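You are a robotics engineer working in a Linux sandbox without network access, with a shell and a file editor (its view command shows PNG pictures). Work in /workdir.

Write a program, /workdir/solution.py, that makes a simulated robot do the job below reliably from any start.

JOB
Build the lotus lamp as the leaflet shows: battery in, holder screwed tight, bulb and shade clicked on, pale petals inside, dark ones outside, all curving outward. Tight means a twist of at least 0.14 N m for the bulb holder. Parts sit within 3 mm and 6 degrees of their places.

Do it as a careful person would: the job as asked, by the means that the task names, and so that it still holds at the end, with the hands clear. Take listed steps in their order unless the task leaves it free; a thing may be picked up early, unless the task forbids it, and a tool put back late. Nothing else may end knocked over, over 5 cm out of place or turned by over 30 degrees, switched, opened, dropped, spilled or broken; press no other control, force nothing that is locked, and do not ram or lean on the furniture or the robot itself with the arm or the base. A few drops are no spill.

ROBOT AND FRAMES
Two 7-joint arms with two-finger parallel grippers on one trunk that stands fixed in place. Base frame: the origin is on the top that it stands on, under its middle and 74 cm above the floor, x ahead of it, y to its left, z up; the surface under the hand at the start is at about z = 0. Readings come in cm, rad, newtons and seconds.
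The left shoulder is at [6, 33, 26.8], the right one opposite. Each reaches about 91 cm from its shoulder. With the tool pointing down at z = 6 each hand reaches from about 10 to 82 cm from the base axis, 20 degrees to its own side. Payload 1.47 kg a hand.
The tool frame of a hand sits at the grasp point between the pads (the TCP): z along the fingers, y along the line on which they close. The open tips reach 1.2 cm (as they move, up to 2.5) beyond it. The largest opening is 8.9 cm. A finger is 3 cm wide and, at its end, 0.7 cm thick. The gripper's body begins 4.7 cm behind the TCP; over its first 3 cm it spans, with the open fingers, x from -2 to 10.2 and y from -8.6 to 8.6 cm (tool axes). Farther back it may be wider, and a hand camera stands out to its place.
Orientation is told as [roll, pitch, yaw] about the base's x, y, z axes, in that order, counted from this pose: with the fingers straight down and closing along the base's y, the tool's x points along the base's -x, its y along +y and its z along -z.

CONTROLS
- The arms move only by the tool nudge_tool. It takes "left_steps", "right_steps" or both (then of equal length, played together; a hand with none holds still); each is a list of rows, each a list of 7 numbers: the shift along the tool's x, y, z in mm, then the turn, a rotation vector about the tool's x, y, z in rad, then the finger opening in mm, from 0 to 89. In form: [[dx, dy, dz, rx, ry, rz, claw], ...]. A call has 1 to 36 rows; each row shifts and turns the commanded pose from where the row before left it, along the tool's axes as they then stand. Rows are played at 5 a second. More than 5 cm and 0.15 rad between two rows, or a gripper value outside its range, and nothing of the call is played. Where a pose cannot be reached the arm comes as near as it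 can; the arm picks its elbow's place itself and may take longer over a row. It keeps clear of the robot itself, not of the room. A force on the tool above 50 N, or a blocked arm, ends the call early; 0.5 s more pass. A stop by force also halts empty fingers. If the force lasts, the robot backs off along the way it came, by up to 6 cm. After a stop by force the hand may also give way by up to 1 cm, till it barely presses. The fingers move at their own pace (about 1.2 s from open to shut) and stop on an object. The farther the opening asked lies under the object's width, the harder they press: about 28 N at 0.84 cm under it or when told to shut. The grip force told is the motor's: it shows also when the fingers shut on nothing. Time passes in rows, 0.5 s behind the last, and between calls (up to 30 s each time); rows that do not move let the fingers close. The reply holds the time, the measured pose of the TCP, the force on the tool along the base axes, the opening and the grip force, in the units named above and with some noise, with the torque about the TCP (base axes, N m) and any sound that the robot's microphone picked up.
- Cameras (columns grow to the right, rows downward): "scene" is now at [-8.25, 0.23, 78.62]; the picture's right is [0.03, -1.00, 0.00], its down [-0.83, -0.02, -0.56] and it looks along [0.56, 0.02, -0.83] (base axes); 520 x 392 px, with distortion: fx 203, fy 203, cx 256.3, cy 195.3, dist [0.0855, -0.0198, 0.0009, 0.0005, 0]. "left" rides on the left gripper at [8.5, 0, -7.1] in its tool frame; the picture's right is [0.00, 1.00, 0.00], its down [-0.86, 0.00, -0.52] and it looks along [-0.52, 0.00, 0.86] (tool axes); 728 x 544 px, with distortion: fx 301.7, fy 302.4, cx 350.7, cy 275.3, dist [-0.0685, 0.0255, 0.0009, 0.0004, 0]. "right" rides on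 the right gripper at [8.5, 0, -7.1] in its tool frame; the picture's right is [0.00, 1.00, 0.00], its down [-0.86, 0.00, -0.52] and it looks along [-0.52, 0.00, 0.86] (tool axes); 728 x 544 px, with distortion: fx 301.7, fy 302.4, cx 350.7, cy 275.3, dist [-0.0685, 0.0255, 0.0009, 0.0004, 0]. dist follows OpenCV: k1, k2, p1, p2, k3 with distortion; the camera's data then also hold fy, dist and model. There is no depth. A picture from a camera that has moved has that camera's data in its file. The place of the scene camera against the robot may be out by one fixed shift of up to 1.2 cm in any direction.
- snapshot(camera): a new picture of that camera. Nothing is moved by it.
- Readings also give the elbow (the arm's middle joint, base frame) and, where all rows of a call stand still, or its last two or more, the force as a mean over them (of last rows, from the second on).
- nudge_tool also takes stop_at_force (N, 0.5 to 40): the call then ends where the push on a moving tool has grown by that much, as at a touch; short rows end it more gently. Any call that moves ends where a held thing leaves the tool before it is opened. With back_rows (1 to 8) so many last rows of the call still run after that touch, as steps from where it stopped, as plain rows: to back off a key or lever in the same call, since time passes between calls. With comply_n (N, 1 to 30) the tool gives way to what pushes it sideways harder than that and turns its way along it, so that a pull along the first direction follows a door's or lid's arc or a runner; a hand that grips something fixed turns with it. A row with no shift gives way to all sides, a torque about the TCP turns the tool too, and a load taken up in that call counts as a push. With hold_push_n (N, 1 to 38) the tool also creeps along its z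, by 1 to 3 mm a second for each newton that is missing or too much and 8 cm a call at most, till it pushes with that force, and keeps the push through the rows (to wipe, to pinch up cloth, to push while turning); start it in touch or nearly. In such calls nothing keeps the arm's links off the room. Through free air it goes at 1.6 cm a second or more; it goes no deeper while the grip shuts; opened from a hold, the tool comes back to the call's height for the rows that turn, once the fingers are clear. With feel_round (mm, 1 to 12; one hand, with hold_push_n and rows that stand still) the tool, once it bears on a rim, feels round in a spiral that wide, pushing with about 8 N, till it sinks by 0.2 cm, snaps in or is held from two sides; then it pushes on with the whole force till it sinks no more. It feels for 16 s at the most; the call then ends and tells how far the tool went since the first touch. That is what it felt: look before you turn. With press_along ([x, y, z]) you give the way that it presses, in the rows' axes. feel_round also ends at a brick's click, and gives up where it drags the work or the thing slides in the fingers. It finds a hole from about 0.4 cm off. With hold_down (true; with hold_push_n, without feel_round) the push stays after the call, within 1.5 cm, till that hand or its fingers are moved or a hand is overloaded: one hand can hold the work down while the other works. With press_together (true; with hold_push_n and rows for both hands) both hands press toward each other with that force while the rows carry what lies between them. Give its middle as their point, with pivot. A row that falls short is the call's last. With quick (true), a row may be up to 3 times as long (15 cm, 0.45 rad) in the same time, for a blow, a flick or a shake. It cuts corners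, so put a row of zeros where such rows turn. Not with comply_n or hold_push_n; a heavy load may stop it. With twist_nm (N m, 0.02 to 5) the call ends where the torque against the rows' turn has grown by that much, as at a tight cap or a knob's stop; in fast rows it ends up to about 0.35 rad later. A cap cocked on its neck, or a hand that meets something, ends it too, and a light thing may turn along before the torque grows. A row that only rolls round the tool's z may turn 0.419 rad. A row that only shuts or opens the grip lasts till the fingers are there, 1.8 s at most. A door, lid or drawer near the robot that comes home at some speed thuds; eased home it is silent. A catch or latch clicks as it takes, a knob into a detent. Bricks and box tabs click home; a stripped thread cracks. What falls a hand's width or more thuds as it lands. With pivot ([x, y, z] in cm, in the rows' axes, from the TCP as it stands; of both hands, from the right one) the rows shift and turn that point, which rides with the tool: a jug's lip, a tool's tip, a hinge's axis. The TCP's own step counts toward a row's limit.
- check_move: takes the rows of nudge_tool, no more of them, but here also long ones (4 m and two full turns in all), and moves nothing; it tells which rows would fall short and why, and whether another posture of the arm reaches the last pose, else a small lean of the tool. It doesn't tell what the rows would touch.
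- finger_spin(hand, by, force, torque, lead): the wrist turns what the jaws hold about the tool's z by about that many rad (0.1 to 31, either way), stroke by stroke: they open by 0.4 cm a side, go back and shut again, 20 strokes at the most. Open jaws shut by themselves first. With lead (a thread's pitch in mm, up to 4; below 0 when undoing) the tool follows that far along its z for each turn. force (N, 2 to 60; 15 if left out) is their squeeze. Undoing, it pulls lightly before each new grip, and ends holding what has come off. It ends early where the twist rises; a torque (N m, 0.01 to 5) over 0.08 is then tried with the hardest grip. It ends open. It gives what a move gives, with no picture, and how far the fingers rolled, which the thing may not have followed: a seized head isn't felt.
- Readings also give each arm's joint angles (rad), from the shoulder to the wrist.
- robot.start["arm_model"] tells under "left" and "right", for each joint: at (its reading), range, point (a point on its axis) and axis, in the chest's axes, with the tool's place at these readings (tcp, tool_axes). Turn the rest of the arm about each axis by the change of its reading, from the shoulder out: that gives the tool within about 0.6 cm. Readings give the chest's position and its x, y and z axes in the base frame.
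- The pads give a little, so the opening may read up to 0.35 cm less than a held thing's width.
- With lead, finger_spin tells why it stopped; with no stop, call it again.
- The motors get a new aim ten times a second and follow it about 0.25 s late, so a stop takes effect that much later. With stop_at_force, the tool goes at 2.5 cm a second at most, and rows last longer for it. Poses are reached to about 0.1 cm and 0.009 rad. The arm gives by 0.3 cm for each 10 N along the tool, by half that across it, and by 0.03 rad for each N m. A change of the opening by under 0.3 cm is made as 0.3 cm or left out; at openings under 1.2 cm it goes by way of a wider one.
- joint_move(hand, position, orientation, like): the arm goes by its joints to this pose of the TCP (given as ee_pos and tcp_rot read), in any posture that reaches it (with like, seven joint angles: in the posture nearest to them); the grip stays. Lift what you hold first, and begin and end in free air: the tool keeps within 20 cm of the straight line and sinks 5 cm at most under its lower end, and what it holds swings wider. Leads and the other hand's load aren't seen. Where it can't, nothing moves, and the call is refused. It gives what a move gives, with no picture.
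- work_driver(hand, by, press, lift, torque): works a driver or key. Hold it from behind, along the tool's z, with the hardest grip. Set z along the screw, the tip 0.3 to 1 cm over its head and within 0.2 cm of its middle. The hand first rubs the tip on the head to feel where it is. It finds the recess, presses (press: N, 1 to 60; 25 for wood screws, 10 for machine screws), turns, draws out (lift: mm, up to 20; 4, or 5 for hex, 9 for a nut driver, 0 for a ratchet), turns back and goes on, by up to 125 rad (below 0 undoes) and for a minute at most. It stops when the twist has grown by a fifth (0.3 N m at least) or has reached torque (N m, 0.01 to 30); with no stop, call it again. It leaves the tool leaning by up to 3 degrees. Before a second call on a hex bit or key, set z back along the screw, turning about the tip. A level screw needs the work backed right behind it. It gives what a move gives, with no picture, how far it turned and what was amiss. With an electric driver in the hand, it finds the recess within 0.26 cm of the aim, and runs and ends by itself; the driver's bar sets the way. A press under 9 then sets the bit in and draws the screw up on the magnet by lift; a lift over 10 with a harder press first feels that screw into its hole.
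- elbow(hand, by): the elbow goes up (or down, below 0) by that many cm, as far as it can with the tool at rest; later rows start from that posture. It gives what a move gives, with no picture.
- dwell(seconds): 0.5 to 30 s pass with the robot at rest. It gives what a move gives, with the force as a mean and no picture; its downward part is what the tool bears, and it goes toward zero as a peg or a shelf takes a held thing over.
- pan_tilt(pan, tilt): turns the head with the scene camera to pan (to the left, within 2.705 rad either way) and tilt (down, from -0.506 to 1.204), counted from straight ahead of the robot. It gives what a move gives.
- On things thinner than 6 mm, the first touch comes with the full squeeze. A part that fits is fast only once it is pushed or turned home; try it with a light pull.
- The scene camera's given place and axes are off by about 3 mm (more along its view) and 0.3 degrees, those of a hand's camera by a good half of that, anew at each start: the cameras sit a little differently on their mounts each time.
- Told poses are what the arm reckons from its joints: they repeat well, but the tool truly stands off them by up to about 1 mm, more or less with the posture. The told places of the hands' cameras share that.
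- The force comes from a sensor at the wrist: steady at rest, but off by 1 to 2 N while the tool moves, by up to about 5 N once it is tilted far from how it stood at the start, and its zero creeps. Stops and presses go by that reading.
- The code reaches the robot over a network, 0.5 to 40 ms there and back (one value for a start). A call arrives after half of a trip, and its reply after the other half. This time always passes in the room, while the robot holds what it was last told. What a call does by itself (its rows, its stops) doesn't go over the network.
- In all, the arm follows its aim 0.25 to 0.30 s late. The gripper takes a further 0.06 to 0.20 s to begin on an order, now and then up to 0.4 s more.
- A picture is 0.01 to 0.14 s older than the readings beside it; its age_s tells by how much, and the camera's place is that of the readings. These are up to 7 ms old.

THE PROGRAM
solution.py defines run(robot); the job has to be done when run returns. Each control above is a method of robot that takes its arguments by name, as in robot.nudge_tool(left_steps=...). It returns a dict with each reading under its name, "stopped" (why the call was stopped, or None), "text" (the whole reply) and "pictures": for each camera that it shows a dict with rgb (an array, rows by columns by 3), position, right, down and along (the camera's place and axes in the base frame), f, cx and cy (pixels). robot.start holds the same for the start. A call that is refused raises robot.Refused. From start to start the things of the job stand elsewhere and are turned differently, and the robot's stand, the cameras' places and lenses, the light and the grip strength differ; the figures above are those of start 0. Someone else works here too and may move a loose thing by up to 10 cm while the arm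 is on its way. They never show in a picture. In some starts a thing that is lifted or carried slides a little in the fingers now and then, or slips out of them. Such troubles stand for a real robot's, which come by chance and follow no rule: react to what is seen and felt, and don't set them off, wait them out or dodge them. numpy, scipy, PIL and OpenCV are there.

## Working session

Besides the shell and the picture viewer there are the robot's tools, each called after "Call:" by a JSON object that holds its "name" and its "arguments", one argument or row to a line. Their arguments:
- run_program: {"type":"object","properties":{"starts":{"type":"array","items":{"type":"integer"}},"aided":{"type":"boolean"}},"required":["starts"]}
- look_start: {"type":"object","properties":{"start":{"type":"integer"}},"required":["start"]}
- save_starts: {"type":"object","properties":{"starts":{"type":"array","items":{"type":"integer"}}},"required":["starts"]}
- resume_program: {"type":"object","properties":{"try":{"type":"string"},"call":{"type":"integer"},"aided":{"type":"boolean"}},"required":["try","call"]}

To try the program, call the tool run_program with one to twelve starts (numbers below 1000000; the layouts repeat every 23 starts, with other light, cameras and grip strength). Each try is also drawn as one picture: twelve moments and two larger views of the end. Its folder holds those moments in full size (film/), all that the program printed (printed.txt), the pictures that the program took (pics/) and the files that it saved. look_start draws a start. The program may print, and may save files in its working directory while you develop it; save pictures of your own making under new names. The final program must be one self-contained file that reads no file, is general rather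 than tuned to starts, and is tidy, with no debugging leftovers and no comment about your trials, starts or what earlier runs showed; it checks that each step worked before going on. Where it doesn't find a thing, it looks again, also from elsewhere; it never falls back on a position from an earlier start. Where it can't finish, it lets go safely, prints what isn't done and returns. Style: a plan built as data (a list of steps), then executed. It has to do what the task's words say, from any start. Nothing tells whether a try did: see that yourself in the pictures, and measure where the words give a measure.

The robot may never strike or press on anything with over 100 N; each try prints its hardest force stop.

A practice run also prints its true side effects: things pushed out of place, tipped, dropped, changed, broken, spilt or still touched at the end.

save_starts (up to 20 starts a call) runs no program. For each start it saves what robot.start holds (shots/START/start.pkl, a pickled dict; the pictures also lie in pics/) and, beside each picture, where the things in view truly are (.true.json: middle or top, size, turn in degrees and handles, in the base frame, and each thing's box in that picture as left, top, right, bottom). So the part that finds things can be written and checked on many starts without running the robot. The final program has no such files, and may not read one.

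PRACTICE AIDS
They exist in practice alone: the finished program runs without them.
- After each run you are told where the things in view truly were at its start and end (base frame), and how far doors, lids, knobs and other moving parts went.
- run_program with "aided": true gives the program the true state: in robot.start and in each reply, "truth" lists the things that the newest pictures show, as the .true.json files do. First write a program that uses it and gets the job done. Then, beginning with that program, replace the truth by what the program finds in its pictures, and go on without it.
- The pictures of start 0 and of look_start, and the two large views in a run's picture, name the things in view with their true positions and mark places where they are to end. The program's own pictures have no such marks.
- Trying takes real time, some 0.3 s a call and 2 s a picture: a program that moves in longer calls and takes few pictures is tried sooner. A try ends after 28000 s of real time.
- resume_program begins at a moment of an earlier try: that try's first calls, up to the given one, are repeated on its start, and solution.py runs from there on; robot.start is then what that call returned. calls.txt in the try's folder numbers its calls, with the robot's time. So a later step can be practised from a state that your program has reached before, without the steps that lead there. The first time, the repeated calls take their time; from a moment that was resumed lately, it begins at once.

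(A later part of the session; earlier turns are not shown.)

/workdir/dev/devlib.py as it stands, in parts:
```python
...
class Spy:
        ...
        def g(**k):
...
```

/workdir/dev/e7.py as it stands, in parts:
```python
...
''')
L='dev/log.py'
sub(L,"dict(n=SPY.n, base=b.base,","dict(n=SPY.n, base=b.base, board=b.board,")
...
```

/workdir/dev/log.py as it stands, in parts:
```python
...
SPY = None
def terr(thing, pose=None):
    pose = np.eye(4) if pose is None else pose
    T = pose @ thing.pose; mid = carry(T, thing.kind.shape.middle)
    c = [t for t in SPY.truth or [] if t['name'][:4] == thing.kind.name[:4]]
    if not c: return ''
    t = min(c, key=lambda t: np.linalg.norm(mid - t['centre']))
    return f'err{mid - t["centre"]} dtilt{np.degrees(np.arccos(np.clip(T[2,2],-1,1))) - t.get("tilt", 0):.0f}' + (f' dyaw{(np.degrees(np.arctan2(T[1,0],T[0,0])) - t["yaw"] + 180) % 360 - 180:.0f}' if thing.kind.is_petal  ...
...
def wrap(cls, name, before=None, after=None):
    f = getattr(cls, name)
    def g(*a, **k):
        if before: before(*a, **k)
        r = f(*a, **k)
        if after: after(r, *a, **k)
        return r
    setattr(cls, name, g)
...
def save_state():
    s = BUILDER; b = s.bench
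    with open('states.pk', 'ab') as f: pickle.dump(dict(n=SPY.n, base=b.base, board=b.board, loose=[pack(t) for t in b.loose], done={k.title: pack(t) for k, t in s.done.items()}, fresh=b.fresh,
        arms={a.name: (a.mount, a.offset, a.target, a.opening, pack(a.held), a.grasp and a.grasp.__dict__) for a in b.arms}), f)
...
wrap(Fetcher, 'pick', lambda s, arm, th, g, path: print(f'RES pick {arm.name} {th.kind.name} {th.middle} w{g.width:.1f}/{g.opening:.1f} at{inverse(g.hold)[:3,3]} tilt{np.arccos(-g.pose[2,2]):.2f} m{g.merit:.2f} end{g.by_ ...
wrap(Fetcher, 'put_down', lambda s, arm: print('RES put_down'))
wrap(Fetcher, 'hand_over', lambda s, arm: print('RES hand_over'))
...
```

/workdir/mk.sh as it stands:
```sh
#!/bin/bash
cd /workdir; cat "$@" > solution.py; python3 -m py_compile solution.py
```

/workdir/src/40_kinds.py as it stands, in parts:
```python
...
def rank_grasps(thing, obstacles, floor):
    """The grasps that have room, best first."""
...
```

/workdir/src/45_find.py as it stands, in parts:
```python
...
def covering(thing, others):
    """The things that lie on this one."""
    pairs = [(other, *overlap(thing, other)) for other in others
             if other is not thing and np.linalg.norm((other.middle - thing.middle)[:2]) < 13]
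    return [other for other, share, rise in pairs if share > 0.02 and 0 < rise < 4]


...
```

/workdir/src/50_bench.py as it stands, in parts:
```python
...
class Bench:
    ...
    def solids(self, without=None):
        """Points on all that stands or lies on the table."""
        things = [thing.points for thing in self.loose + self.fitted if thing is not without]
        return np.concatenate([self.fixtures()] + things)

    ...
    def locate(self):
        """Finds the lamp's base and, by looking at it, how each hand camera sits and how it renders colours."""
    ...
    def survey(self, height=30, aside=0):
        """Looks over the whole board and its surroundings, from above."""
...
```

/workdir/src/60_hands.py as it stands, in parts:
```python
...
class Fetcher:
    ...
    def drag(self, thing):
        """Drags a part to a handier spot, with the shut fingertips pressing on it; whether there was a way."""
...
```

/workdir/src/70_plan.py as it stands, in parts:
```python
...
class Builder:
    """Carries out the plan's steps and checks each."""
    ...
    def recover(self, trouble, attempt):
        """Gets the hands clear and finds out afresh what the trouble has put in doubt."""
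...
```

```bash
cd /workdir; python3 - <<'E'
p='dev/log.py'; s=open(p).read()
s=s.replace("wrap(Fetcher, 'put_down', lambda s, arm: print('RES put_down'))","wrap(Fetcher, 'put_down', lambda s, arm, **k: print('RES put_down', k))\nwrap(Fetcher, 'drag', lambda s, th: print(f'RES drag {th.kind.name} {th.middle} n{SPY.n}'), lambda r, s, th: print('RES dragged', r))")
open(p,'w').write(s)
E
./mk.sh src/*.py dev/devlib.py dev/log.py; cat src/00_head.py src/10_arms.py
```

```text
"""Builds the lotus lamp with two arms, from parts that lie scattered over the board.

Lengths are in cm, angles in rad, and a pose is a 4 x 4 matrix in the base frame.
"""
import copy
import functools
import itertools
from dataclasses import dataclass

import cv2
import numpy as np
from scipy import ndimage
from scipy.spatial import cKDTree
from scipy.spatial.distance import cdist
from scipy.spatial.transform import Rotation

cv2.setNumThreads(1)

# ---------------------------------------------------------------------------- geometry

EX, EY, EZ = np.eye(3)
FINGERS_DOWN = np.diag([-1.0, 1.0, -1.0])


class Trouble(Exception):
    """An attempt failed; the step may be tried afresh."""


class Changed(Trouble):
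    """Things near a spot are not as they were believed to be."""

    def __init__(self, message, spot):
        super().__init__(message)
        self.spot = spot


class Refusal(Trouble):
    """The robot has refused a call."""


class Awkward(Trouble):
    """A part is held in a way that is of no use."""


class Misfit(Trouble):
    """A part doesn't go into its place."""


class Missing(Trouble):
    """None of the known parts will do."""


def unit(v):
    v = np.asarray(v, float)
    return v / np.maximum(np.linalg.norm(v, axis=-1, keepdims=True), 1e-9)


def spin(vector):
    return Rotation.from_rotvec(vector).as_matrix()


def unspin(matrix):
    return Rotation.from_matrix(matrix).as_rotvec()


def frame(axes=np.eye(3), origin=(0, 0, 0)):
    pose = np.eye(4)
    pose[:3, :3], pose[:3, 3] = axes, origin
    return pose


def shift(x=0.0, y=0.0, z=0.0):
    return frame(origin=(x, y, z))


def turn(axis, angle):
    return frame(spin(np.asarray(axis, float) * angle))


def inverse(pose):
    return frame(pose[:3, :3].T, -pose[:3, :3].T @ pose[:3, 3])


def carry(pose, points):
    return np.asarray(points) @ pose[:3, :3].T + pose[:3, 3]


def aim(z, x, origin=(0, 0, 0)):
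    """The pose with this z axis whose x axis lies nearest to x."""
    z = unit(z)
    y = unit(np.cross(z, x))
    return frame(np.c_[np.cross(y, z), y, z], origin)


def heading(angle):
    return np.array([np.cos(angle), np.sin(angle), 0.0])


def tool_pose(origin, roll=0.0, pitch=0.0, yaw=0.0):
    return frame(Rotation.from_euler('xyz', [roll, pitch, yaw]).as_matrix() @ FINGERS_DOWN, origin)


def apart(a, b):
    """Distance and angle between two poses."""
    return np.linalg.norm(a[:3, 3] - b[:3, 3]), np.linalg.norm(unspin(a[:3, :3].T @ b[:3, :3]))


def angle_between(a, b):
    return np.arccos(np.clip(unit(a) @ unit(b), -1, 1))


def blend(a, b, share):
    axes = a[:3, :3] @ spin(share * unspin(a[:3, :3].T @ b[:3, :3]))
    return frame(axes, a[:3, 3] + share * (b[:3, 3] - a[:3, 3]))


# ---------------------------------------------------------------------------- arms

FULL_OPEN = 8.9
CAMERA = frame(np.c_[EY, unit([-0.8567, 0, -0.5156]), unit([-0.5156, 0, 0.8567])], (8.5, 0, -7.1))


def tip_reach(width):
    """How far the fingertips stand beyond the TCP at this opening."""
    return np.sqrt(5.5 ** 2 - (width / 2 - 0.9) ** 2) - 3.0


def hand_balls(width):
    """Balls (x, y, z, radius) round the hand and wrist, in the tool frame."""
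    tip, half = tip_reach(width), width / 2
    balls = [(0, 0, -7.8, 4.4), (0, 0, -12, 4.8), (0, 0, -18, 5.0), (0, 0, -24, 6.5),
             (8.7, 0, -7.6, 3.2), (5.5, 0, -11, 2.5)]
    for side in (-1, 1):
        balls += [(0, side * (half + 0.5), tip - 1.2, 1.9), (0, side * (half + 1.2), tip - 3.6, 2.0),
                  (0, side * (half + 2.3), tip - 6.0, 1.9), (0, side * 3.6, -6.8, 2.6)]
    return np.array(balls, float)


class Chain:
    """Kinematics of one arm, for many postures at a time."""

    def __init__(self, model, chest):
        self.at = np.array(model['at'])
        self.low, self.high = np.array(model['range']).T + [[0.1], [-0.1]]
        self.low[0] = 0.1                     # below this the shoulder's housing sweeps the leaflet
        self.low[3] = 0.55                    # short of the stretched elbow
        self.points = carry(chest, model['point'])
        self.axes = unit(model['axis']) @ chest[:3, :3].T
        self.tool = chest @ frame(spin(unspin(np.array(model['tool_axes']).T)), model['tcp'])
        self.cross = np.array([np.cross(np.eye(3), axis) for axis in self.axes])

    def forward(self, q):
        """Tool poses, joint points and joint axes."""
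        angle = (q - self.at)[..., None, None]
        turns = np.eye(3) + np.sin(angle) * self.cross + (1 - np.cos(angle)) * (self.cross @ self.cross)
        points, axes = np.empty((2, len(q), 7, 3))
        rot, offset = np.broadcast_to(np.eye(3), (len(q), 3, 3)), 0.0
        for i in range(7):
            points[:, i], axes[:, i] = rot @ self.points[i] + offset, rot @ self.axes[i]
            rot = rot @ turns[:, i]
            offset = points[:, i] - rot @ self.points[i]
        tools = np.tile(np.eye(4), (len(q), 1, 1))
        tools[:, :3, :3], tools[:, :3, 3] = rot @ self.tool[:3, :3], rot @ self.tool[:3, 3] + offset
        return tools, points, axes

    def solve(self, goals, seeds, rounds=36, settle=True):
        """Postures near the seeds that reach the goals, and which of them do.

        With settle the spare freedom is used to keep off the joints' ends.
        """
        q, weight = np.array(seeds, float), np.ones(np.shape(seeds))
        lowest = weight * (self.low + 0.4)
        lowest[:, 0] = np.clip(q[:, 0], self.low[0] + 0.1, lowest[:, 0])
        for k in range(rounds + 1):
            tools, points, axes = self.forward(q)
            error = np.c_[(goals[..., :3, 3] - tools[:, :3, 3]) / 25,
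                          unspin(goals[..., :3, :3] @ tools[:, :3, :3].transpose(0, 2, 1))]
            if k == rounds:
                break
            jac = np.concatenate([np.cross(axes, tools[:, None, :3, 3] - points) / 25, axes], 2)
            pull = np.zeros_like(q)
            if settle and k < rounds - 6:
                pull = 0.5 * (np.clip(q, lowest, self.high - 0.4) - q)
            weighted = jac * weight[..., None]
            rest = error - np.einsum('nij,ni->nj', jac, pull)
            normal = jac.transpose(0, 2, 1) @ weighted + 3e-4 * np.eye(6)
            step = pull + (weighted @ np.linalg.solve(normal, rest[..., None]))[..., 0]
            q += step * np.minimum(1, 0.4 / (np.abs(step).max(1, keepdims=True) + 1e-9))
            if settle:
                q[:, 6] = (q[:, 6] + np.pi) % (2 * np.pi) - np.pi
                held = np.clip(q[:, :6], self.low[:6], self.high[:6])
                weight[:, :6] = np.where(held == q[:, :6], 1.0, 0.03)
                q[:, :6] = held
        inside = ((q > self.low - 0.05) & (q < self.high + 0.05)).all(1)
        return q, inside & (np.abs(error).max(1) < 2e-3)

    def strain(self, q):
        """How awkward the postures are."""
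        near_end = np.clip(q, self.low + 0.35, self.high - 0.35) - q
        straight_wrist = np.maximum(0, 0.4 - np.abs(q[..., 5]))
        return (20 * (near_end ** 2).sum(-1) + 12 * straight_wrist ** 2 + 0.15 * q[..., 4] ** 2
                + 0.15 * q[..., 2] ** 2 + 0.15 * q[..., 1] ** 2)


class Arm:
    """One arm: its readings, its moves and what it holds."""

    SEEDS = np.array([[q1, 0.2, 0.4 - q1, 1.8, q5, q6, 0.0]
                      for q1 in (0.5, 1.4) for q5, q6 in ((0, 1.2), (1.3, 1.2), (-1.3, 1.2), (0, -0.6))]
                     + [[0.2, -0.5, -0.6, 2.8, -0.5, 0.7, 0.0], [2.6, -1.5, -1.6, 1.2, -1.0, 1.5, 0.0]])
    SLOWNESS = np.array([1, 1, 1, 1, 0.7, 0.7, 0.4])

    def __init__(self, body, name):
        self.body, self.name = body, name
        self.side = 1 if name == 'left' else -1
        start = body.robot.start
        chest = frame(np.array(start['chest axes']).T, start['chest position'])
        self.chain = Chain(start['arm_model'][name], chest)
        self.offset, self.mount = np.zeros(3), np.eye(4)      # by how much the told tool and camera are off
        self.target = self.pose
        self.opening = min(FULL_OPEN, self.width)
        self.held, self.grasp = None, None                    # the part's pose is given in the tool frame

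    def reading(self, key):
        return np.array(self.body.reply[f'{self.name}_{key}'], float)

    pose = property(lambda self: tool_pose(self.reading('ee_pos') + self.offset, *self.reading('tcp_rot')))
    joints = property(lambda self: self.reading('joint angles'))
    width = property(lambda self: float(self.reading('gripper_width')))
    force = property(lambda self: self.reading('wrist_force'))
    torque = property(lambda self: self.reading('wrist_torque'))
    grip_force = property(lambda self: float(self.reading('gripper_force')))
    holds = property(lambda self: self.width > self.opening + 0.12 and self.grip_force > 2.5)
    other = property(lambda self: self.body.arms['right' if self.name == 'left' else 'left'])

    def balls(self, q, hand=True):
        """Centres and radii of balls round the arm, and round its hand and load, in each posture."""
        tools, points, axes = self.chain.forward(q)
        shoulder, upper, elbow, wrist = (points[:, i] for i in (1, 2, 3, 4))
        back = axes[:, 4] * np.sum(axes[:, 4] * (elbow - wrist), 1, keepdims=True)
        up, inward = unit(upper - shoulder), -self.side * axes[:, 1]
        bulge = [shoulder + 6 * inward + k * up for k in (0, 3, 6, 9, 12, 15)]
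        centres = np.stack(bulge + [shoulder + 14 * up, shoulder + 20 * up, elbow]
                           + [wrist + back * s for s in (0.8, 0.55, 0.28, 0)], 1)
        radii = np.array([5.9] * 6 + [6.5, 7.0, 9.0, 7.0, 6.5, 7.5, 8.0])
        local = hand_balls(max(self.width, self.opening))
        if not hand:
            local = local[2:4]
        elif self.held:
            load = self.held.points[::6]
            local = np.r_[local, np.c_[load, np.full(len(load), 0.5)]]
        placed = local[:, :3] @ tools[:, :3, :3].transpose(0, 2, 1) + tools[:, None, :3, 3]
        return np.concatenate([centres, placed], 1), np.r_[radii, local[:, 3]]

    def room(self, q, hand=True, other=True):
        """The least gap to the room, the things and the other arm, in each posture."""
        centres, radii = self.balls(q, hand)
        gap = (centres - self.body.corner).min(-1)
        gap = np.minimum(gap, self.body.obstacles.query(centres, distance_upper_bound=15)[0])
        if other:
            theirs, their_radii = self.other.balls(self.other.joints[None])
            between = np.linalg.norm(centres[:, :, None] - theirs[0], axis=-1) - their_radii
            gap = np.minimum(gap, between.min(-1))
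        return (gap - radii).min(1)

    def may_reach(self, pose):
        """A quick test that rules out the poses that are too far away."""
        return np.linalg.norm(carry(pose, -26 * EZ) - self.chain.points[1]) < 70.5

    def postures(self, goals, other=False):
        """For each goal the postures that reach it with the arm in the clear, and their costs."""
        seeds = np.r_[self.joints[None], self.SEEDS]
        q = np.tile(seeds, (len(goals), 1))
        wanted = np.repeat(np.array(goals), len(seeds), 0)
        tools, _, axes = self.chain.forward(q)
        along = np.sum(axes[:, 6] * tools[:, :3, 2], 1)
        mix = tools[:, :3, :3].transpose(0, 2, 1) @ wanted[:, :3, :3]
        q[:, 6] += along * np.arctan2(mix[:, 1, 0] - mix[:, 0, 1], mix[:, 0, 0] + mix[:, 1, 1])
        q, reached = self.chain.solve(wanted, q)
        cost = np.full(len(q), np.inf)
        if reached.any():
            room = self.room(q[reached], hand=False, other=other)
            cost[reached] = np.where(room > 1, self.chain.strain(q[reached]) + 0.3 * np.maximum(0, 3 - room), np.inf)
        return q.reshape(len(goals), -1, 7), cost.reshape(len(goals), -1)

    def follow(self, q, poses):
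        """The postures in which straight moves through the poses would leave the arm; None if it can't."""
        path, last = [q], self.chain.forward(q[None])[0][0]
        for pose in poses:
            distance, angle = apart(last, pose)
            count = int(max(distance / 3, angle / 0.15)) + 1
            for k in range(count):
                q, reached = self.chain.solve(blend(last, pose, (k + 1) / count), path[-1][None], 3, settle=False)
                if not reached[0] or np.abs(q[0] - path[-1]).max() > 0.45:
                    return None
                path.append(q[0])
            last = pose

    def clear(self, path):
        """Whether the postures keep a margin, which may shrink to what there is at the two ends."""
        room = self.room(path)
        tools = self.chain.forward(path)[0][:, :3, 3]
        need = np.full(len(path), 2.0)
        for end in (0, -1):
            need = np.minimum(need, room[end] - 0.3 + 0.15 * np.linalg.norm(tools - tools[end], axis=1))
        return (room >= need).all()

    def swing_clear(self, a, b):
        path = np.linspace(a, b, int(np.abs(b - a).max() / 0.07) + 3)
        tools = self.chain.forward(path)[0][:, :3, 3]
        strays = np.linalg.norm(tools - np.linspace(tools[0], tools[-1], len(tools)), axis=1).max()
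        return strays < 18 and tools[:, 2].min() > tools[[0, -1], 2].min() - 4.5 and self.clear(path)

    def route(self, goal):
        """Postures to swing through on the way to the goal posture."""
        start = self.joints
        if self.swing_clear(start, goal):
            return [goal]
        mids = np.array([start + share * (goal - start) for share in (0.5, 0.2, 0.8, 0, 1)])
        tools = self.chain.forward(mids)[0]
        offsets = [(0, 0, 7), (0, 0, 14), (-4, 10, 8), (-6, 22, 12), (6, 8, 10)]
        wanted = np.array([shift(x, self.side * y, z) @ tool for x, y, z in offsets for tool in tools])
        vias, reached = self.chain.solve(wanted, np.tile(mids, (len(offsets), 1)), 14, settle=False)
        rests = [[0.5, -0.3, -0.4, 2.0, 0, 1.4, q7] for q7 in (start[6], goal[6])]
        vias = np.r_[vias[reached], rests]
        vias = vias[self.room(vias) > 2]
        first = [via for via in vias if self.swing_clear(start, via)]
        last = [via for via in vias if self.swing_clear(via, goal)]
        for a, b in sorted(itertools.product(first, last), key=lambda pair: np.abs(pair[0] - pair[1]).sum())[:80]:
            if np.array_equal(a, b):
                return [a, goal]
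            if self.swing_clear(a, b):
                return [a, b, goal]
        return None

    def swing(self, q, pose=None):
        """Goes by the joints to this posture; where the robot finds no way, in shorter legs, the shortest of them straight."""
        pose = self.chain.forward(q[None])[0][0] if pose is None else pose
        angles = Rotation.from_matrix(pose[:3, :3] @ FINGERS_DOWN).as_euler('xyz')
        try:
            stopped = self.body.call('joint_move', hand=self.name, position=(pose[:3, 3] - self.offset).tolist(),
                                     orientation=angles.tolist(), like=q.tolist())['stopped']
        except Refusal:
            distance, angle = apart(self.pose, pose)
            if distance < 6 and angle < 0.5:
                self.slide(pose, must=True, stop_at_force=8)
            else:
                self.swing((self.joints + q) / 2)
                self.swing(q, pose)
            return
        self.target = pose
        if stopped or apart(self.pose, pose)[0] > 1:
            self.target = self.pose
            raise Trouble(f'the {self.name} arm was stopped on its way: {stopped}')

    def way(self, goal, then=()):
        """Postures to swing through to the goal, none if the straight line will do; None if there is no way.

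        The last posture also serves the straight moves that are to follow.
        """
        def serves(q):
            path = self.follow(q, then)
            return path is not None and self.room(path, hand=False, other=False).min() > 0.7

        distance, angle = apart(self.pose, goal)
        if distance < 25 and angle < 1.2:
            path = self.follow(self.joints, [goal])
            if path is not None and self.chain.strain(path[-1]) < 3 and self.clear(path) and serves(path[-1]):
                return []
        (q,), (cost,) = self.postures([goal], other=True)
        cost = cost + 0.4 * np.abs(q - self.joints) @ self.SLOWNESS
        routes = (self.route(q[i]) for i in np.argsort(cost)[:min(5, np.isfinite(cost).sum())] if serves(q[i]))
        return next(filter(None, routes), None)

    def travel(self, path, opening=None):
        """Goes through free air to the first pose of the path, ready for the rest; whether there was a way."""
        route = self.way(path[0], path[1:])
        if route is None:
            return False
        for q in route:
            self.swing(q, path[0] if q is route[-1] else None)
        if not route or opening not in (None, self.opening):
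            self.slide(path[0], opening=opening, must=True)
        return True

    def choose(self, paths, extra=0.0, tries=4, opening=None):
        """Travels to the handiest of these paths and returns its number; None if there is no way to any."""
        q, cost = self.postures([path[0] for path in paths])
        cost = (cost + 0.4 * np.abs(q - self.joints) @ self.SLOWNESS).min(1) + extra
        order = np.argsort(cost)[:min(tries, np.isfinite(cost).sum())]
        return next((i for i in order if self.travel(paths[i], opening)), None)

    def rest(self):
        """Gets out of the other arm's way."""
        if self.side * self.pose[1, 3] < 30 or self.pose[2, 3] < 24:
            self.choose([[tool_pose((40, 38 * self.side, 28), yaw=yaw)] for yaw in np.arange(0.4, 6, 0.8)], tries=8)

    def watch(self, eye, spot, azimuths=np.arange(0, 6.2, np.pi / 4)):
        """Takes a picture of the spot from the eye, clear above the fingers; None if the arm can't get there."""
        paths = [[aim(np.subtract(spot, eye), heading(azimuth), eye) @ turn(EX, -0.2) @ inverse(CAMERA)]
                 for azimuth in azimuths]
        theirs, radii = self.other.balls(self.other.joints[None])
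        ours = hand_balls(FULL_OPEN)
        paths = [path for path in paths if (cdist(carry(path[0], ours[:, :3]), theirs[0]) - radii - ours[:, 3:]).min() > 0.5]
        return None if not paths or self.choose(paths, opening=None if self.held else FULL_OPEN) is None else self.look()

    def rows(self, poses, step=4.0, turn_step=0.14):
        rows, last = [], self.target
        for pose in poses:
            distance, angle = apart(last, pose)
            count = max(1, int(np.ceil(max(distance / step, angle / turn_step))))
            line = [blend(last, pose, k / count) for k in range(count + 1)]
            for a, b in zip(line, line[1:]):
                move = inverse(a) @ b
                rows.append([*(10 * move[:3, 3]).tolist(), *unspin(move[:3, :3]).tolist(), 10 * self.opening])
            last = pose
        return rows

    def play(self, rows, **options):
        """Plays the rows and returns why they were stopped, or None."""
        for first in range(0, len(rows), 36):
            stopped = self.body.call('nudge_tool', **{f'{self.name}_steps': rows[first:first + 36]}, **options)['stopped']
            if stopped:
                self.target = self.pose
                return stopped
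        return None

    def slide(self, *poses, step=4.0, turn_step=0.14, opening=None, must=False, **options):
        """Moves the tool along straight lines and returns why it was stopped, or None."""
        if opening is not None:
            self.opening = float(np.clip(opening, 0, FULL_OPEN))
        rows, self.target = self.rows(poses, step, turn_step), poses[-1]
        stopped = self.play(rows, **options)
        if apart(self.pose, self.target)[0] > 1.2:
            self.target = self.pose
        if must and (stopped or apart(self.pose, poses[-1])[0] > 1.2):
            raise Trouble(f'the {self.name} hand fell short: {stopped}')
        return stopped

    def ease(self, pose, step=1.5):
        """Moves slowly to a pose in free air, where it shows whether the robot has shifted the target under a load."""
        stopped = self.slide(pose, pose, step=step)
        distance, angle = apart(self.pose, pose)
        if distance > 0.18 or angle > 0.018:
            self.target = self.pose
        return stopped

    def feel(self, goal, force, fine=1.5, step=0.2):
        """Moves to the goal, the last stretch slowly, and returns by how much a touch left it short."""
        start, distance = self.target, max(apart(self.target, goal)[0], 1e-6)
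        near = blend(goal, start, min(1.0, fine / distance))
        rows = self.rows([near], 0.5) if distance > fine else []
        self.target = near if rows else start
        rows += self.rows([goal], step)
        self.target = goal
        if not self.play(rows, stop_at_force=force):
            return 0.0
        short = (goal - self.pose)[:3, 3] @ (goal - start)[:3, 3] / distance
        self.target = blend(goal, start, short / distance)
        return short

    def grip(self, opening):
        """Sets the fingers and returns the opening that they reach."""
        self.slide(self.target, opening=opening)
        return self.width

    def bear(self, goal, force, straight=False):
        """Goes down toward the goal until it bears on something with this force, or something clicks.

        The arm gives sideways under a load; with straight each step makes up for that.
        """
        idle, snaps = self.force[2], self.body.snaps
        if self.feel(goal, 4, 4) > 0.9 and self.force[2] - idle < 1.5:
            self.feel(goal, 4, 4)
        start = self.pose
        for _ in range(int((start - goal)[2, 3] / 0.15 + force / 2) + 2):
            if self.force[2] - idle > force or self.body.snaps > snaps or self.pose[2, 3] < goal[2, 3] + 0.12:
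                break
            stray = (start - self.pose)[:3, 3] * (0.8, 0.8, 0) * straight
            target = shift(*stray - 0.15 * EZ) @ self.target
            rows, self.target = self.rows([target, target]), target
            self.play(rows)

    def feel_round(self):
        """Presses lightly downward and feels round for a hole."""
        self.play(self.rows([self.target] * 3), hold_push_n=8, feel_round=4, press_along=(-self.pose[2, :3]).tolist())
        self.target = self.pose

    def roll_room(self):
        """By how much the wrist can still turn the tool about its z axis."""
        tools, _, axes = self.chain.forward(self.joints[None])
        return self.chain.high[6] - self.joints[6] * np.sign(axes[0, 6] @ tools[0, :3, 2])

    def check(self):
        if not self.holds:
            raise Trouble(f'the {self.held.kind.name} has slipped out of the {self.name} hand')

    def make_out(self, views):
        """Finds how the part sits in the hand; whether the views show it."""
        self.check()
        views, play = [view.within(self.pose, 0.04 if view.camera == self.name else 0.12) for view in views], (0.5, 0.15)
        seeds = [self.held] + [fit_in_hand(self.held, [view], play) for view in views if len(views) > 1]
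        fit = foremost([fit_in_hand(seed, views, play) for seed in seeds], 0.04)
        if fit.support > 0.3:
            self.held = fit
        return fit.support > 0.3

    def measure(self, views):
        if not self.make_out(views):
            raise Trouble(f'the {self.held.kind.name} in the {self.name} hand is not to be made out')

    def steady(self, view, least):
        """Whether the hand's own view shows, with at least this support, that the part hasn't slid in the fingers."""
        self.check()
        near, far = (fit_in_hand(self.held, [view.within(self.pose, 0.04)], play) for play in ((0.1, 0.02), (0.4, 0.1)))
        slid = apart(far.pose, self.held.pose)[0] > 0.4 and far.support > near.support + 0.08
        self.held = far if slid else near
        return not slid and max(near.support, far.support) > least

    def look(self):
        """A picture of the hand's camera, without what the two hands hide."""
        view = View(self.body.robot.snapshot(camera=self.name)['pictures'][self.name], self.offset, self.mount)
        for arm in (self, self.other):
            if np.linalg.norm(arm.pose[:3, 3] - view.place) < 30:
                view.add_hand(arm.pose, arm.width, arm is self)
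        view.camera = self.name
        view.balance(self.body.wood)
        return view


class Body:
    """The robot: its latest reply, its two arms, and the points and the corner of the room that they keep clear of."""

    def __init__(self, robot):
        self.robot, self.reply, self.snaps = robot, robot.start, 0
        self.obstacles, self.corner, self.wood = None, None, np.zeros((0, 3))
        self.arms = {name: Arm(self, name) for name in ('left', 'right')}

    def call(self, control, **arguments):
        try:
            self.reply = getattr(self.robot, control)(**arguments)
        except self.robot.Refused as refusal:
            raise Refusal(f'{control} was refused: {refusal}') from refusal
        self.snaps += 'snap' in str(self.reply.get('heard'))
        return self.reply
```

```bash
cd /workdir; cat dev/x18.py; cat > dev/x19.py <<'E'

def _build(s):
    global BUILDER
    BUILDER = s
    b = s.bench
    b.locate(); b.survey(); save_state()
    def best(t): return max([g.merit for g in rank_grasps(t, b.solids(t), b.floor)], default=-9)
    for k in range(3):
        cands = [t for t in b.loose if not covering(t, b.loose)]
        t = sorted(cands, key=best)[min(k, 1)]
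        print('RES target', t.kind.name, t.middle, best(t), terr(t))
        old = list(b.loose)
        try:
            s.fetcher.drag(t)
            near = min([u for u in b.loose if u.kind is t.kind], key=lambda u: np.linalg.norm(u.middle - t.middle))
            print('RES after', near.middle - t.middle, best(near), terr(near))
        except Trouble as e:
            print('RES !!!!', e); s.recover(e, 0)
Builder.build = _build
E
./mk.sh src/*.py dev/devlib.py dev/log.py dev/x19.py
```

```text
def subset(P): return []
```

Call:
{"name": "run_program", "arguments": {
  "starts": [124,135,125,117],
  "aided": true
}}

```text
start 124: the program ran to its end; ended at 176 s after 96 calls; force stops 0; side effects: none; picture: runs/038_start124/film.png
truly, at the start (base frame, cm): battery pack middle [38.2, -31.7, 2.6], turned 110.0 degrees; pale lamp petal middle [60.1, -0.4, 1.4], turned 147.0 degrees; pale lamp petal middle [28.4, -23.7, 1.1], turned -114.0 degrees; pale lamp petal middle [51.6, -29.8, 2.0], turned 126.0 degrees; pale lamp petal middle [37.0, -38.1, 1.1], turned 129.0 degrees; pale lamp petal middle [49.4, -19.8, 1.9], turned 172.0 degrees; pale lamp petal middle [59.8, -22.2, 1.4], turned 8.0 degrees; pale lamp petal middle [40.5, -24.1, 2.2], turned 47.0 degrees; pale lamp petal middle [34.5, -11.0, 1.4], turned -91.0 degrees; dark lamp petal middle [60.5, -13.1, 2.2], turned -157.0 degrees; dark lamp petal middle [59.8, 27.6, 4.2], turned 13.0 degrees; dark lamp petal middle [61.2, 45.5, 1.0], turned -37.0 degrees; dark lamp petal middle [39.0, 15.6, 1.6], turned 165.0 degrees; dark lamp petal middle [30.6, 43.0, 1.5], turned 42.0 degrees; dark lamp petal middle [37.1, 44.3, 1.3], turned 89.0 degrees; dark lamp petal middle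 [43.7, 32.9, 3.1], turned -4.0 degrees
truly, at the end (base frame, cm): battery pack middle [38.2, -31.7, 2.6], turned 110.0 degrees; pale lamp petal middle [60.1, -0.4, 1.4], turned 147.0 degrees; pale lamp petal middle [28.4, -23.7, 1.1], turned -114.0 degrees; pale lamp petal middle [52.3, -29.0, 2.0], turned 121.0 degrees; pale lamp petal middle [37.0, -38.1, 1.1], turned 129.0 degrees; pale lamp petal middle [49.4, -19.8, 1.9], turned 172.0 degrees; pale lamp petal middle [59.7, -22.2, 1.4], turned 9.0 degrees; pale lamp petal middle [40.5, -24.1, 2.2], turned 47.0 degrees; pale lamp petal middle [34.5, -11.0, 1.4], turned -91.0 degrees; dark lamp petal middle [60.5, -13.1, 2.2], turned -157.0 degrees; dark lamp petal middle [59.8, 27.6, 4.2], turned 13.0 degrees; dark lamp petal middle [61.2, 45.5, 1.0], turned -37.0 degrees; dark lamp petal middle [39.0, 15.7, 1.6], turned 165.0 degrees; dark lamp petal middle [30.6, 43.4, 1.4], turned 39.0 degrees; dark lamp petal middle [37.2, 44.7, 1.2], turned 85.0 degrees; dark lamp petal middle [43.7, 32.9, 3.1], turned -4.0 degrees
0 steps 0 troubles  Not done: battery in, holder screwed tight, bulb clicked on, RES end cpu65 mem243

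start 135: the program ran to its end; ended at 166 s after 93 calls; force stops 0; side effects: none; picture: runs/038_start135/film.png
truly, at the start (base frame, cm): battery pack middle [33.3, -26.5, 2.6], turned 161.0 degrees; pale lamp petal middle [63.1, -22.6, 1.0], turned 87.0 degrees; pale lamp petal middle [57.5, -38.3, 1.4], turned 167.0 degrees; pale lamp petal middle [38.4, -41.7, 1.2], turned -173.0 degrees; pale lamp petal middle [47.1, -32.6, 2.6], turned -168.0 degrees; pale lamp petal middle [59.6, -12.7, 1.4], turned -158.0 degrees; pale lamp petal middle [44.8, -35.1, 1.4], turned -107.0 degrees; pale lamp petal middle [32.9, -18.5, 1.4], turned -49.0 degrees; pale lamp petal middle [31.9, -36.6, 1.7], turned 45.0 degrees; dark lamp petal middle [64.0, -4.9, 1.3], turned -95.0 degrees; dark lamp petal middle [55.9, 14.5, 2.6], turned -37.0 degrees; dark lamp petal middle [46.6, 24.6, 2.6], turned -31.0 degrees; dark lamp petal middle [65.1, 5.1, 1.0], turned -175.0 degrees; dark lamp petal middle [61.7, 16.1, 1.8], turned -126.0 degrees; dark lamp petal middle [37.0, 30.6, 1.6], turned -145.0 degrees; dark lamp petal middle [33.3, 14.0, 2.3], turned 57.0 degrees
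truly, at the end (base frame, cm): battery pack middle [33.3, -26.5, 2.6], turned 161.0 degrees; pale lamp petal middle [63.1, -22.6, 1.0], turned 87.0 degrees; pale lamp petal middle [57.5, -38.3, 1.4], turned 167.0 degrees; pale lamp petal middle [38.4, -41.7, 1.2], turned -173.0 degrees; pale lamp petal middle [47.1, -32.6, 2.6], turned -168.0 degrees; pale lamp petal middle [59.6, -12.7, 1.4], turned -158.0 degrees; pale lamp petal middle [44.8, -35.1, 1.4], turned -107.0 degrees; pale lamp petal middle [32.9, -18.5, 1.4], turned -49.0 degrees; pale lamp petal middle [31.9, -36.6, 1.7], turned 45.0 degrees; dark lamp petal middle [64.0, -4.9, 1.3], turned -95.0 degrees; dark lamp petal middle [55.9, 14.5, 2.6], turned -38.0 degrees; dark lamp petal middle [46.6, 24.6, 2.6], turned -30.0 degrees; dark lamp petal middle [65.1, 5.1, 1.0], turned -175.0 degrees; dark lamp petal middle [61.7, 16.0, 1.8], turned -126.0 degrees; dark lamp petal middle [37.0, 30.6, 1.6], turned -145.0 degrees; dark lamp petal middle [33.3, 14.0, 2.3], turned 57.0 degrees
0 steps 0 troubles  Not done: battery in, holder screwed tight, bulb clicked on, RES end cpu61 mem243

start 125: the program ran to its end; ended at 174 s after 97 calls; force stops 0; side effects: none; picture: runs/038_start125/film.png
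truly, at the start (base frame, cm): battery pack middle [55.9, -22.4, 2.6], turned 25.0 degrees; pale lamp petal middle [59.0, -8.1, 1.4], turned 63.0 degrees; pale lamp petal middle [37.9, -26.3, 2.4], turned -111.0 degrees; pale lamp petal middle [46.0, -37.6, 2.0], turned -173.0 degrees; pale lamp petal middle [61.4, -17.3, 1.3], turned 43.0 degrees; pale lamp petal middle [27.4, -25.3, 0.7], turned -177.0 degrees; pale lamp petal middle [62.2, -37.8, 1.1], turned -34.0 degrees; pale lamp petal middle [36.5, -12.7, 1.4], turned 122.0 degrees; pale lamp petal middle [35.2, -37.2, 1.4], turned -126.0 degrees; dark lamp petal middle [37.5, 46.5, 1.0], turned -45.0 degrees; dark lamp petal middle [61.3, 4.8, 1.5], turned 140.0 degrees; dark lamp petal middle [53.8, 30.3, 3.2], turned 125.0 degrees; dark lamp petal middle [49.3, 22.1, 3.1], turned 83.0 degrees; dark lamp petal middle [37.7, 23.6, 3.1], turned 105.0 degrees; dark lamp petal middle [47.1, 42.4, 1.6], turned -85.0 degrees; dark lamp petal middle [45.6, 14.4, 1.6], turned -107.0 degrees
truly, at the end (base frame, cm): battery pack middle [55.9, -22.4, 2.6], turned 25.0 degrees; pale lamp petal middle [59.0, -8.1, 1.4], turned 63.0 degrees; pale lamp petal middle [37.9, -26.3, 2.4], turned -111.0 degrees; pale lamp petal middle [46.0, -37.6, 2.0], turned -173.0 degrees; pale lamp petal middle [61.4, -17.3, 1.3], turned 44.0 degrees; pale lamp petal middle [27.4, -25.3, 0.7], turned -177.0 degrees; pale lamp petal middle [62.2, -37.8, 1.1], turned -34.0 degrees; pale lamp petal middle [36.5, -12.7, 1.4], turned 122.0 degrees; pale lamp petal middle [35.2, -37.2, 1.4], turned -126.0 degrees; dark lamp petal middle [37.5, 46.5, 1.0], turned -45.0 degrees; dark lamp petal middle [61.2, 5.0, 1.5], turned 139.0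 degrees; dark lamp petal middle [53.8, 30.3, 3.2], turned 125.0 degrees; dark lamp petal middle [49.2, 21.6, 3.1], turned 83.0 degrees; dark lamp petal middle [37.7, 23.6, 3.1], turned 106.0 degrees; dark lamp petal middle [47.1, 42.4, 1.6], turned -85.0 degrees; dark lamp petal middle [45.6, 14.4, 1.6], turned -107.0 degrees
0 steps 0 troubles  Not done: battery in, holder screwed tight, bulb clicked on, RES end cpu62 mem245

start 117: the program ran to its end; ended at 181 s after 100 calls; force stops 0; side effects: none; picture: runs/038_start117/film.png
truly, at the start (base frame, cm): battery pack middle [63.0, -26.2, 2.6], turned 26.0 degrees; pale lamp petal middle [28.4, -28.5, 1.1], turned 163.0 degrees; pale lamp petal middle [58.8, -43.6, 1.3], turned 109.0 degrees; pale lamp petal middle [63.3, -20.3, 1.1], turned 35.0 degrees; pale lamp petal middle [52.3, -32.7, 3.1], turned 172.0 degrees; pale lamp petal middle [52.7, -43.0, 1.9], turned 91.0 degrees; pale lamp petal middle [49.3, -36.0, 1.9], turned 93.0 degrees; pale lamp petal middle [32.2, -16.6, 1.4], turned -141.0 degrees; pale lamp petal middle [36.6, -38.7, 1.4], turned -178.0 degrees; dark lamp petal middle [60.3, 11.9, 4.5], turned 12.0 degrees; dark lamp petal middle [55.5, 42.2, 1.0], turned 23.0 degrees; dark lamp petal middle [41.3, 35.9, 2.3], turned 157.0 degrees; dark lamp petal middle [35.3, 11.5, 1.6], turned 81.0 degrees; dark lamp petal middle [35.0, 28.2, 2.9], turned -10.0 degrees; dark lamp petal middle [37.0, 31.1, 1.6], turned -98.0 degrees; dark lamp petal middle [33.7, 17.0, 7.1], turned 90.0 degrees
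truly, at the end (base frame, cm): battery pack middle [63.0, -26.2, 2.6], turned 26.0 degrees; pale lamp petal middle [28.3, -28.5, 1.1], turned 162.0 degrees; pale lamp petal middle [58.8, -43.6, 1.3], turned 109.0 degrees; pale lamp petal middle [63.3, -20.3, 1.1], turned 35.0 degrees; pale lamp petal middle [52.3, -32.7, 3.1], turned 172.0 degrees; pale lamp petal middle [52.7, -43.0, 1.9], turned 91.0 degrees; pale lamp petal middle [49.3, -36.0, 1.9], turned 93.0 degrees; pale lamp petal middle [32.2, -16.6, 1.4], turned -141.0 degrees; pale lamp petal middle [36.6, -38.7, 1.4], turned -178.0 degrees; dark lamp petal middle [60.3, 11.9, 4.5], turned 12.0 degrees; dark lamp petal middle [55.5, 42.2, 1.0], turned 23.0 degrees; dark lamp petal middle [41.2, 35.9, 2.3], turned 157.0 degrees; dark lamp petal middle [35.3, 11.5, 1.6], turned 81.0 degrees; dark lamp petal middle [35.0, 28.2, 2.9], turned -10.0 degrees; dark lamp petal middle [37.0, 31.1, 1.6], turned -98.0 degrees; dark lamp petal middle [33.7, 17.0, 7.1], turned 90.0 degrees
0 steps 0 troubles  Not done: battery in, holder screwed tight, bulb clicked on, RES end cpu60 mem244
```

```bash
cd /workdir; for s in 124 135; do grep -A14 "RES target" runs/038_start$s/log.txt | cut -c1-330 | head -50; done
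```

```text
RES target dark petal [37.11 44.41  1.19] -9 err[ 0.01  0.11 -0.11] dtilt-0 dyaw0
RES drag dark petal [37.11 44.41  1.19] n54
#55 t94.0 nudge L [37.41, 44.25, 11.79] [0.004, -0.003, -2.098] F[0.0, 0.1, 0.0] w0.0 g21.9 T0.0  
#56 t95.0 nudge L [37.43, 44.27, 6.83] [0.002, -0.003, -2.1] F[0.3, -0.2, 0.3] w0.0 g22.4 T0.01  
#57 t97.7 nudge L [37.48, 44.3, 4.12] [0.003, -0.004, -2.096] F[0.3, 0.1, 0.5] w0.0 g22.8 T0.01 {'stop_at_force': 3} stopped in row 11 (left hand): the force on the tool changed by as much as was asked; the commanded pose now lies on the row's line, as far along as the tool got
RES   feel short1.13 F[0.3 0.1 0.5]
#58 t102.3 nudge L [37.54, 49.29, 2.67] [0.003, -0.002, -2.096] F[-0.5, 0.0, 0.4] w0.0 g22.1 T0.0 {'stop_at_force': 10, 'hold_push_n': 4, 'press_along': [-0.0, -0.0, 0.9999999999999999]} 
#59 t104.4 nudge L [37.37, 49.27, 11.8] [0.003, -0.002, -2.096] F[0.1, 0.1, 0.2] w0.0 g22.6 T0.0  
#60 t106.3 nudge L [32.87, 34.17, 20.24] [0.098, 0.625, -1.536] F[0.3, 0.4, -0.1] w8.88 g0.0 T0.01  
#61 snap left cpu42
#62 t108.9 nudge L [37.42, 35.55, 21.03] [-0.285, 0.478, -2.45] F[0.1, 0.1, 0.3] w8.88 g0.0 T0.02  
#63 snap left cpu42
#64 t110.8 nudge L [41.28, 45.92, 21.17] [-0.089, 0.405, -1.597] F[0.2, 0.3, 0.1] w8.88 g0.2 T0.01  
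#65 snap left cpu42
#66 t113.5 nudge L [36.81, 47.59, 21.59] [0.108, 0.333, -0.745] F[-0.2, 0.4, 0.2] w8.88 g0.1 T-0.01  
--
RES target pale petal [ 51.69 -29.74   2.05] 0.8506613319748096 err[0.09 0.06 0.05] dtilt1 dyaw0
RES drag pale petal [ 51.69 -29.74   2.05] n67
#68 t121.1 nudge L [40.07, 37.9, 27.95] [0.002, 0.002, -1.082] F[-0.2, 0.2, -0.2] w8.88 g0.2 T0.01  
#69 t122.9 nudge R [51.59, -29.79, 13.17] [-0.007, 0.002, -2.101] F[0.1, 0.3, 0.1] w0.0 g20.3 T0.0  
#70 t123.9 nudge R [51.59, -29.73, 8.16] [-0.005, 0.004, -2.102] F[0.3, 0.7, 0.2] w0.0 g20.7 T0.0  
#71 t126.8 nudge R [51.53, -29.74, 5.36] [-0.005, 0.005, -2.102] F[0.2, 0.1, 0.8] w0.0 g20.3 T0.0 {'stop_at_force': 3} stopped in row 11 (right hand): the force on the tool changed by as much as was asked; the commanded pose now lies on the row's line, as far along as the tool got
RES   feel short0.95 F[0.2 0.1 0.8]
#72 t128.0 nudge R [51.75, -29.53, 5.41] [-0.005, 0.005, -2.1] F[0.1, 0.2, 0.4] w0.0 g20.2 T0.0 {'stop_at_force': 10, 'hold_push_n': 4, 'press_along': [-0.0, -0.0, 0.9999999999999999]} stopped in row 4 (right hand): the force on the tool changed by as much as was asked; the commanded pose now lies on the row's line, as far along
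#73 t130.8 nudge R [52.89, -27.8, 13.19] [0.0, -0.003, -2.102] F[0.2, 0.0, 0.0] w0.0 g20.9 T0.0  
#74 t132.4 nudge R [44.69, -37.46, 20.79] [-0.023, 0.482, -2.37] F[0.4, 0.0, 0.2] w8.88 g0.1 T0.02  
#75 snap right cpu48
#76 t134.2 nudge R [51.59, -33.59, 21.98] [-0.115, 0.257, 3.095] F[0.3, 0.3, 0.1] w8.88 g0.1 T-0.01  
#77 snap right cpu48
#78 t136.1 nudge R [53.25, -25.66, 22.27] [0.024, 0.206, -2.354] F[0.0, 0.1, 0.0] w8.88 g0.0 T0.0  
#79 snap right cpu48
--
RES target pale petal [ 51.7  -29.78   1.93] 0.8029543932362503 err[ 0.1   0.02 -0.07] dtilt1 dyaw-0
RES drag pale petal [ 51.7  -29.78   1.93] n81
#82 t150.9 joint R [51.67, -30.97, 12.8] [-0.447, -0.004, 3.142] F[0.4, 0.1, -0.1] w8.88 g0.0 q[ 0.4  0.2 -0.6  2.2  0.7  1.  -0.6]  
#83 t152.9 nudge R [51.66, -30.94, 12.8] [-0.447, -0.003, -3.14] F[0.3, 0.1, 0.1] w0.0 g20.4 T0.02  
#84 t154.1 nudge R [51.67, -30.93, 7.8] [-0.447, -0.003, -3.142] F[0.2, 0.1, 0.1] w0.0 g20.8 T0.01  
#85 t157.2 nudge R [51.65, -30.97, 4.69] [-0.447, -0.003, -3.142] F[0.4, -0.3, 0.5] w0.0 g21.3 T0.03 {'stop_at_force': 3} stopped in row 13 (right hand): the force on the tool changed by as much as was asked; the commanded pose now lies on the row's line, as far along as the tool got
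RES   feel short0.66 F[ 0.4 -0.3  0.5]
#86 t159.4 nudge R [52.48, -29.61, 4.95] [-0.447, -0.005, -3.138] F[0.1, -0.1, 1.3] w0.0 g20.0 T0.02 {'stop_at_force': 10, 'hold_push_n': 4, 'press_along': [-0.0, 0.43496553411123023, 0.900447102352677]} stopped in row 9 (right hand): the force on the tool changed by as much as was asked; the commanded pose now lies on the row's
#87 t161.2 nudge R [52.89, -28.86, 12.79] [-0.447, -0.002, -3.142] F[0.3, 0.1, 0.1] w0.0 g19.9 T0.02  
#88 t163.2 nudge R [44.74, -37.45, 20.75] [-0.021, 0.477, -2.366] F[0.4, 0.2, 0.1] w8.88 g0.1 T0.02  
#89 snap right cpu59
#90 t165.1 nudge R [51.57, -33.55, 21.93] [-0.113, 0.256, 3.098] F[0.4, -0.2, 0.1] w8.88 g0.0 T0.02  
#91 snap right cpu59
#92 t166.9 nudge R [53.23, -25.63, 22.29] [0.025, 0.206, -2.347] F[0.2, 0.1, 0.1] w8.88 g0.1 T0.01  
#93 snap right cpu59
RES target dark petal [46.64 24.53  2.61] -9 err[ 0.04 -0.07  0.01] dtilt-0 dyaw-1
RES drag dark petal [46.64 24.53  2.61] n52
#53 t89.5 nudge L [46.3, 24.41, 13.34] [-0.002, 0.003, -2.618] F[0.1, 0.3, 0.0] w0.0 g12.5 T0.0  
#54 t90.4 nudge L [46.32, 24.39, 8.31] [-0.002, 0.002, -2.618] F[-0.3, 0.2, 0.2] w0.0 g17.5 T0.0  
#55 t93.1 nudge L [46.32, 24.44, 5.59] [-0.002, 0.002, -2.617] F[0.0, 0.0, 0.6] w0.0 g17.5 T0.01 {'stop_at_force': 3} stopped in row 11 (left hand): the force on the tool changed by as much as was asked; the commanded pose now lies on the row's line, as far along as the tool got
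RES   feel short1.04 F[0.  0.  0.6]
#56 t95.7 nudge L [45.07, 26.57, 5.61] [0.0, 0.003, -2.618] F[0.5, -1.5, 3.3] w0.0 g22.1 T0.01 {'stop_at_force': 10, 'hold_push_n': 4, 'press_along': [-0.0, -0.0, 1.0]} 
#57 t97.4 nudge L [45.15, 26.64, 13.18] [0.0, 0.003, -2.618] F[0.0, 0.1, 0.1] w0.0 g18.2 T0.0  
#58 t99.6 nudge L [37.33, 17.03, 20.66] [-0.019, 0.475, -2.363] F[0.1, 0.1, 0.3] w8.89 g0.0 T0.0  
#59 snap left cpu42
#60 t102.2 nudge L [44.04, 20.84, 21.85] [-0.112, 0.259, 3.103] F[-0.1, 0.1, 0.3] w8.89 g0.1 T0.0  
#61 snap left cpu42
#62 t104.1 nudge L [45.75, 28.85, 22.18] [0.019, 0.203, -2.344] F[0.4, 0.1, 0.4] w8.89 g0.0 T0.01  
#63 snap left cpu42
#64 t105.9 nudge L [41.15, 27.18, 21.98] [0.082, 0.224, -1.539] F[0.1, 0.1, 0.3] w8.89 g0.1 T0.0  
--
RES target dark petal [52.75 35.34  3.02] 1.3675800842042358 err[ 6.15 10.74  0.42] dtilt-27 dyaw-130
RES drag dark petal [52.75 35.34  3.02] n65
#66 t117.0 nudge L [52.68, 35.59, 13.32] [0.0, 0.004, -0.525] F[-0.3, 0.3, 0.0] w0.0 g22.7 T0.0  
#67 t117.9 nudge L [52.65, 35.53, 8.31] [0.0, 0.005, -0.525] F[-0.2, 0.2, 0.3] w0.0 g22.7 T0.0  
#68 t120.7 nudge L [52.72, 35.59, 5.59] [0.002, 0.004, -0.525] F[0.0, 0.4, 0.7] w0.0 g22.5 T0.0 {'stop_at_force': 3} stopped in row 11 (left hand): the force on the tool changed by as much as was asked; the commanded pose now lies on the row's line, as far along as the tool got
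RES   feel short0.85 F[0.  0.4 0.7]
#69 t125.3 nudge L [50.1, 39.86, 4.65] [0.0, 0.0, -0.526] F[0.5, -0.5, 2.0] w0.0 g22.1 T-0.01 {'stop_at_force': 10, 'hold_push_n': 4, 'press_along': [-0.0, -0.0, 1.0]} 
#70 t127.2 nudge L [50.11, 39.8, 13.47] [0.0, 0.002, -0.526] F[-0.3, 0.1, 0.3] w0.0 g22.9 T0.0  
#71 t129.6 nudge L [46.01, 27.64, 20.74] [0.087, 0.475, -1.539] F[-0.3, 0.1, 0.1] w8.89 g0.1 T-0.02  
#72 snap left cpu51
#73 t131.5 nudge L [50.49, 29.31, 21.29] [-0.164, 0.373, -2.413] F[0.0, 0.3, -0.1] w8.89 g0.0 T-0.01  
#74 snap left cpu51
#75 t132.7 nudge L [50.44, 41.23, 22.21] [0.009, 0.224, -2.353] F[-0.4, 0.4, 0.4] w8.89 g0.0 T-0.01  
#76 snap left cpu51
#77 t134.5 nudge L [45.96, 39.55, 21.98] [0.084, 0.249, -1.543] F[-0.4, 0.1, 0.0] w8.89 g0.0 T-0.01  
--
RES target dark petal [33.28 13.83  2.27] 1.59239119210568 err[-0.02 -0.17 -0.03] dtilt0 dyaw0
RES drag dark petal [33.28 13.83  2.27] n78
#79 t145.3 joint L [33.57, 13.94, 12.93] [0.0, 0.002, -2.097] F[-0.2, 0.3, 0.1] w8.89 g0.0 q[ 1.6 -0.5 -1.   2.6 -0.6  0.9  2.1]  
#80 t147.3 nudge L [33.58, 13.94, 12.93] [0.0, 0.002, -2.097] F[-0.2, 0.1, 0.1] w0.0 g18.0 T0.0  
#81 t149.1 nudge L [33.49, 13.85, 7.92] [0.0, 0.002, -2.097] F[-0.3, 0.3, 0.1] w0.0 g17.9 T0.0  
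#82 t151.6 nudge L [33.5, 13.84, 5.29] [0.0, 0.002, -2.097] F[-0.3, 0.0, 1.2] w0.0 g17.9 T0.0 {'stop_at_force': 3} stopped in row 10 (left hand): the force on the tool changed by as much as was asked; the commanded pose now lies on the row's line, as far along as the tool got
RES   feel short1.19 F[-0.3  0.   1.2]
#83 t152.7 nudge L [33.79, 13.52, 5.25] [0.0, 0.002, -2.097] F[-0.4, 0.2, 0.3] w0.0 g17.7 T0.01 {'stop_at_force': 10, 'hold_push_n': 4, 'press_along': [-0.0, -0.0, 0.9999999999999999]} stopped in row 4 (left hand): the force on the tool changed by as much as was asked; the commanded pose now lies on the row's line, as far along 
#84 t154.7 nudge L [37.82, 11.4, 12.95] [0.0, 0.0, -2.097] F[-0.4, 0.3, 0.1] w0.0 g17.9 T0.0  
#85 t156.9 nudge L [29.53, 1.58, 20.8] [-0.028, 0.476, -2.365] F[-0.1, 0.2, 0.3] w8.89 g0.1 T-0.01  
#86 snap left cpu60
#87 t158.9 nudge L [37.85, 1.57, 21.44] [-0.145, 0.359, -2.409] F[-0.2, 0.1, 0.3] w8.89 g0.1 T0.0  
#88 snap left cpu60
#89 t160.9 nudge L [41.83, 11.79, 22.18] [-0.087, 0.23, -1.599] F[-0.2, 0.3, 0.2] w8.89 g0.0 T0.0  
#90 snap left cpu60
```

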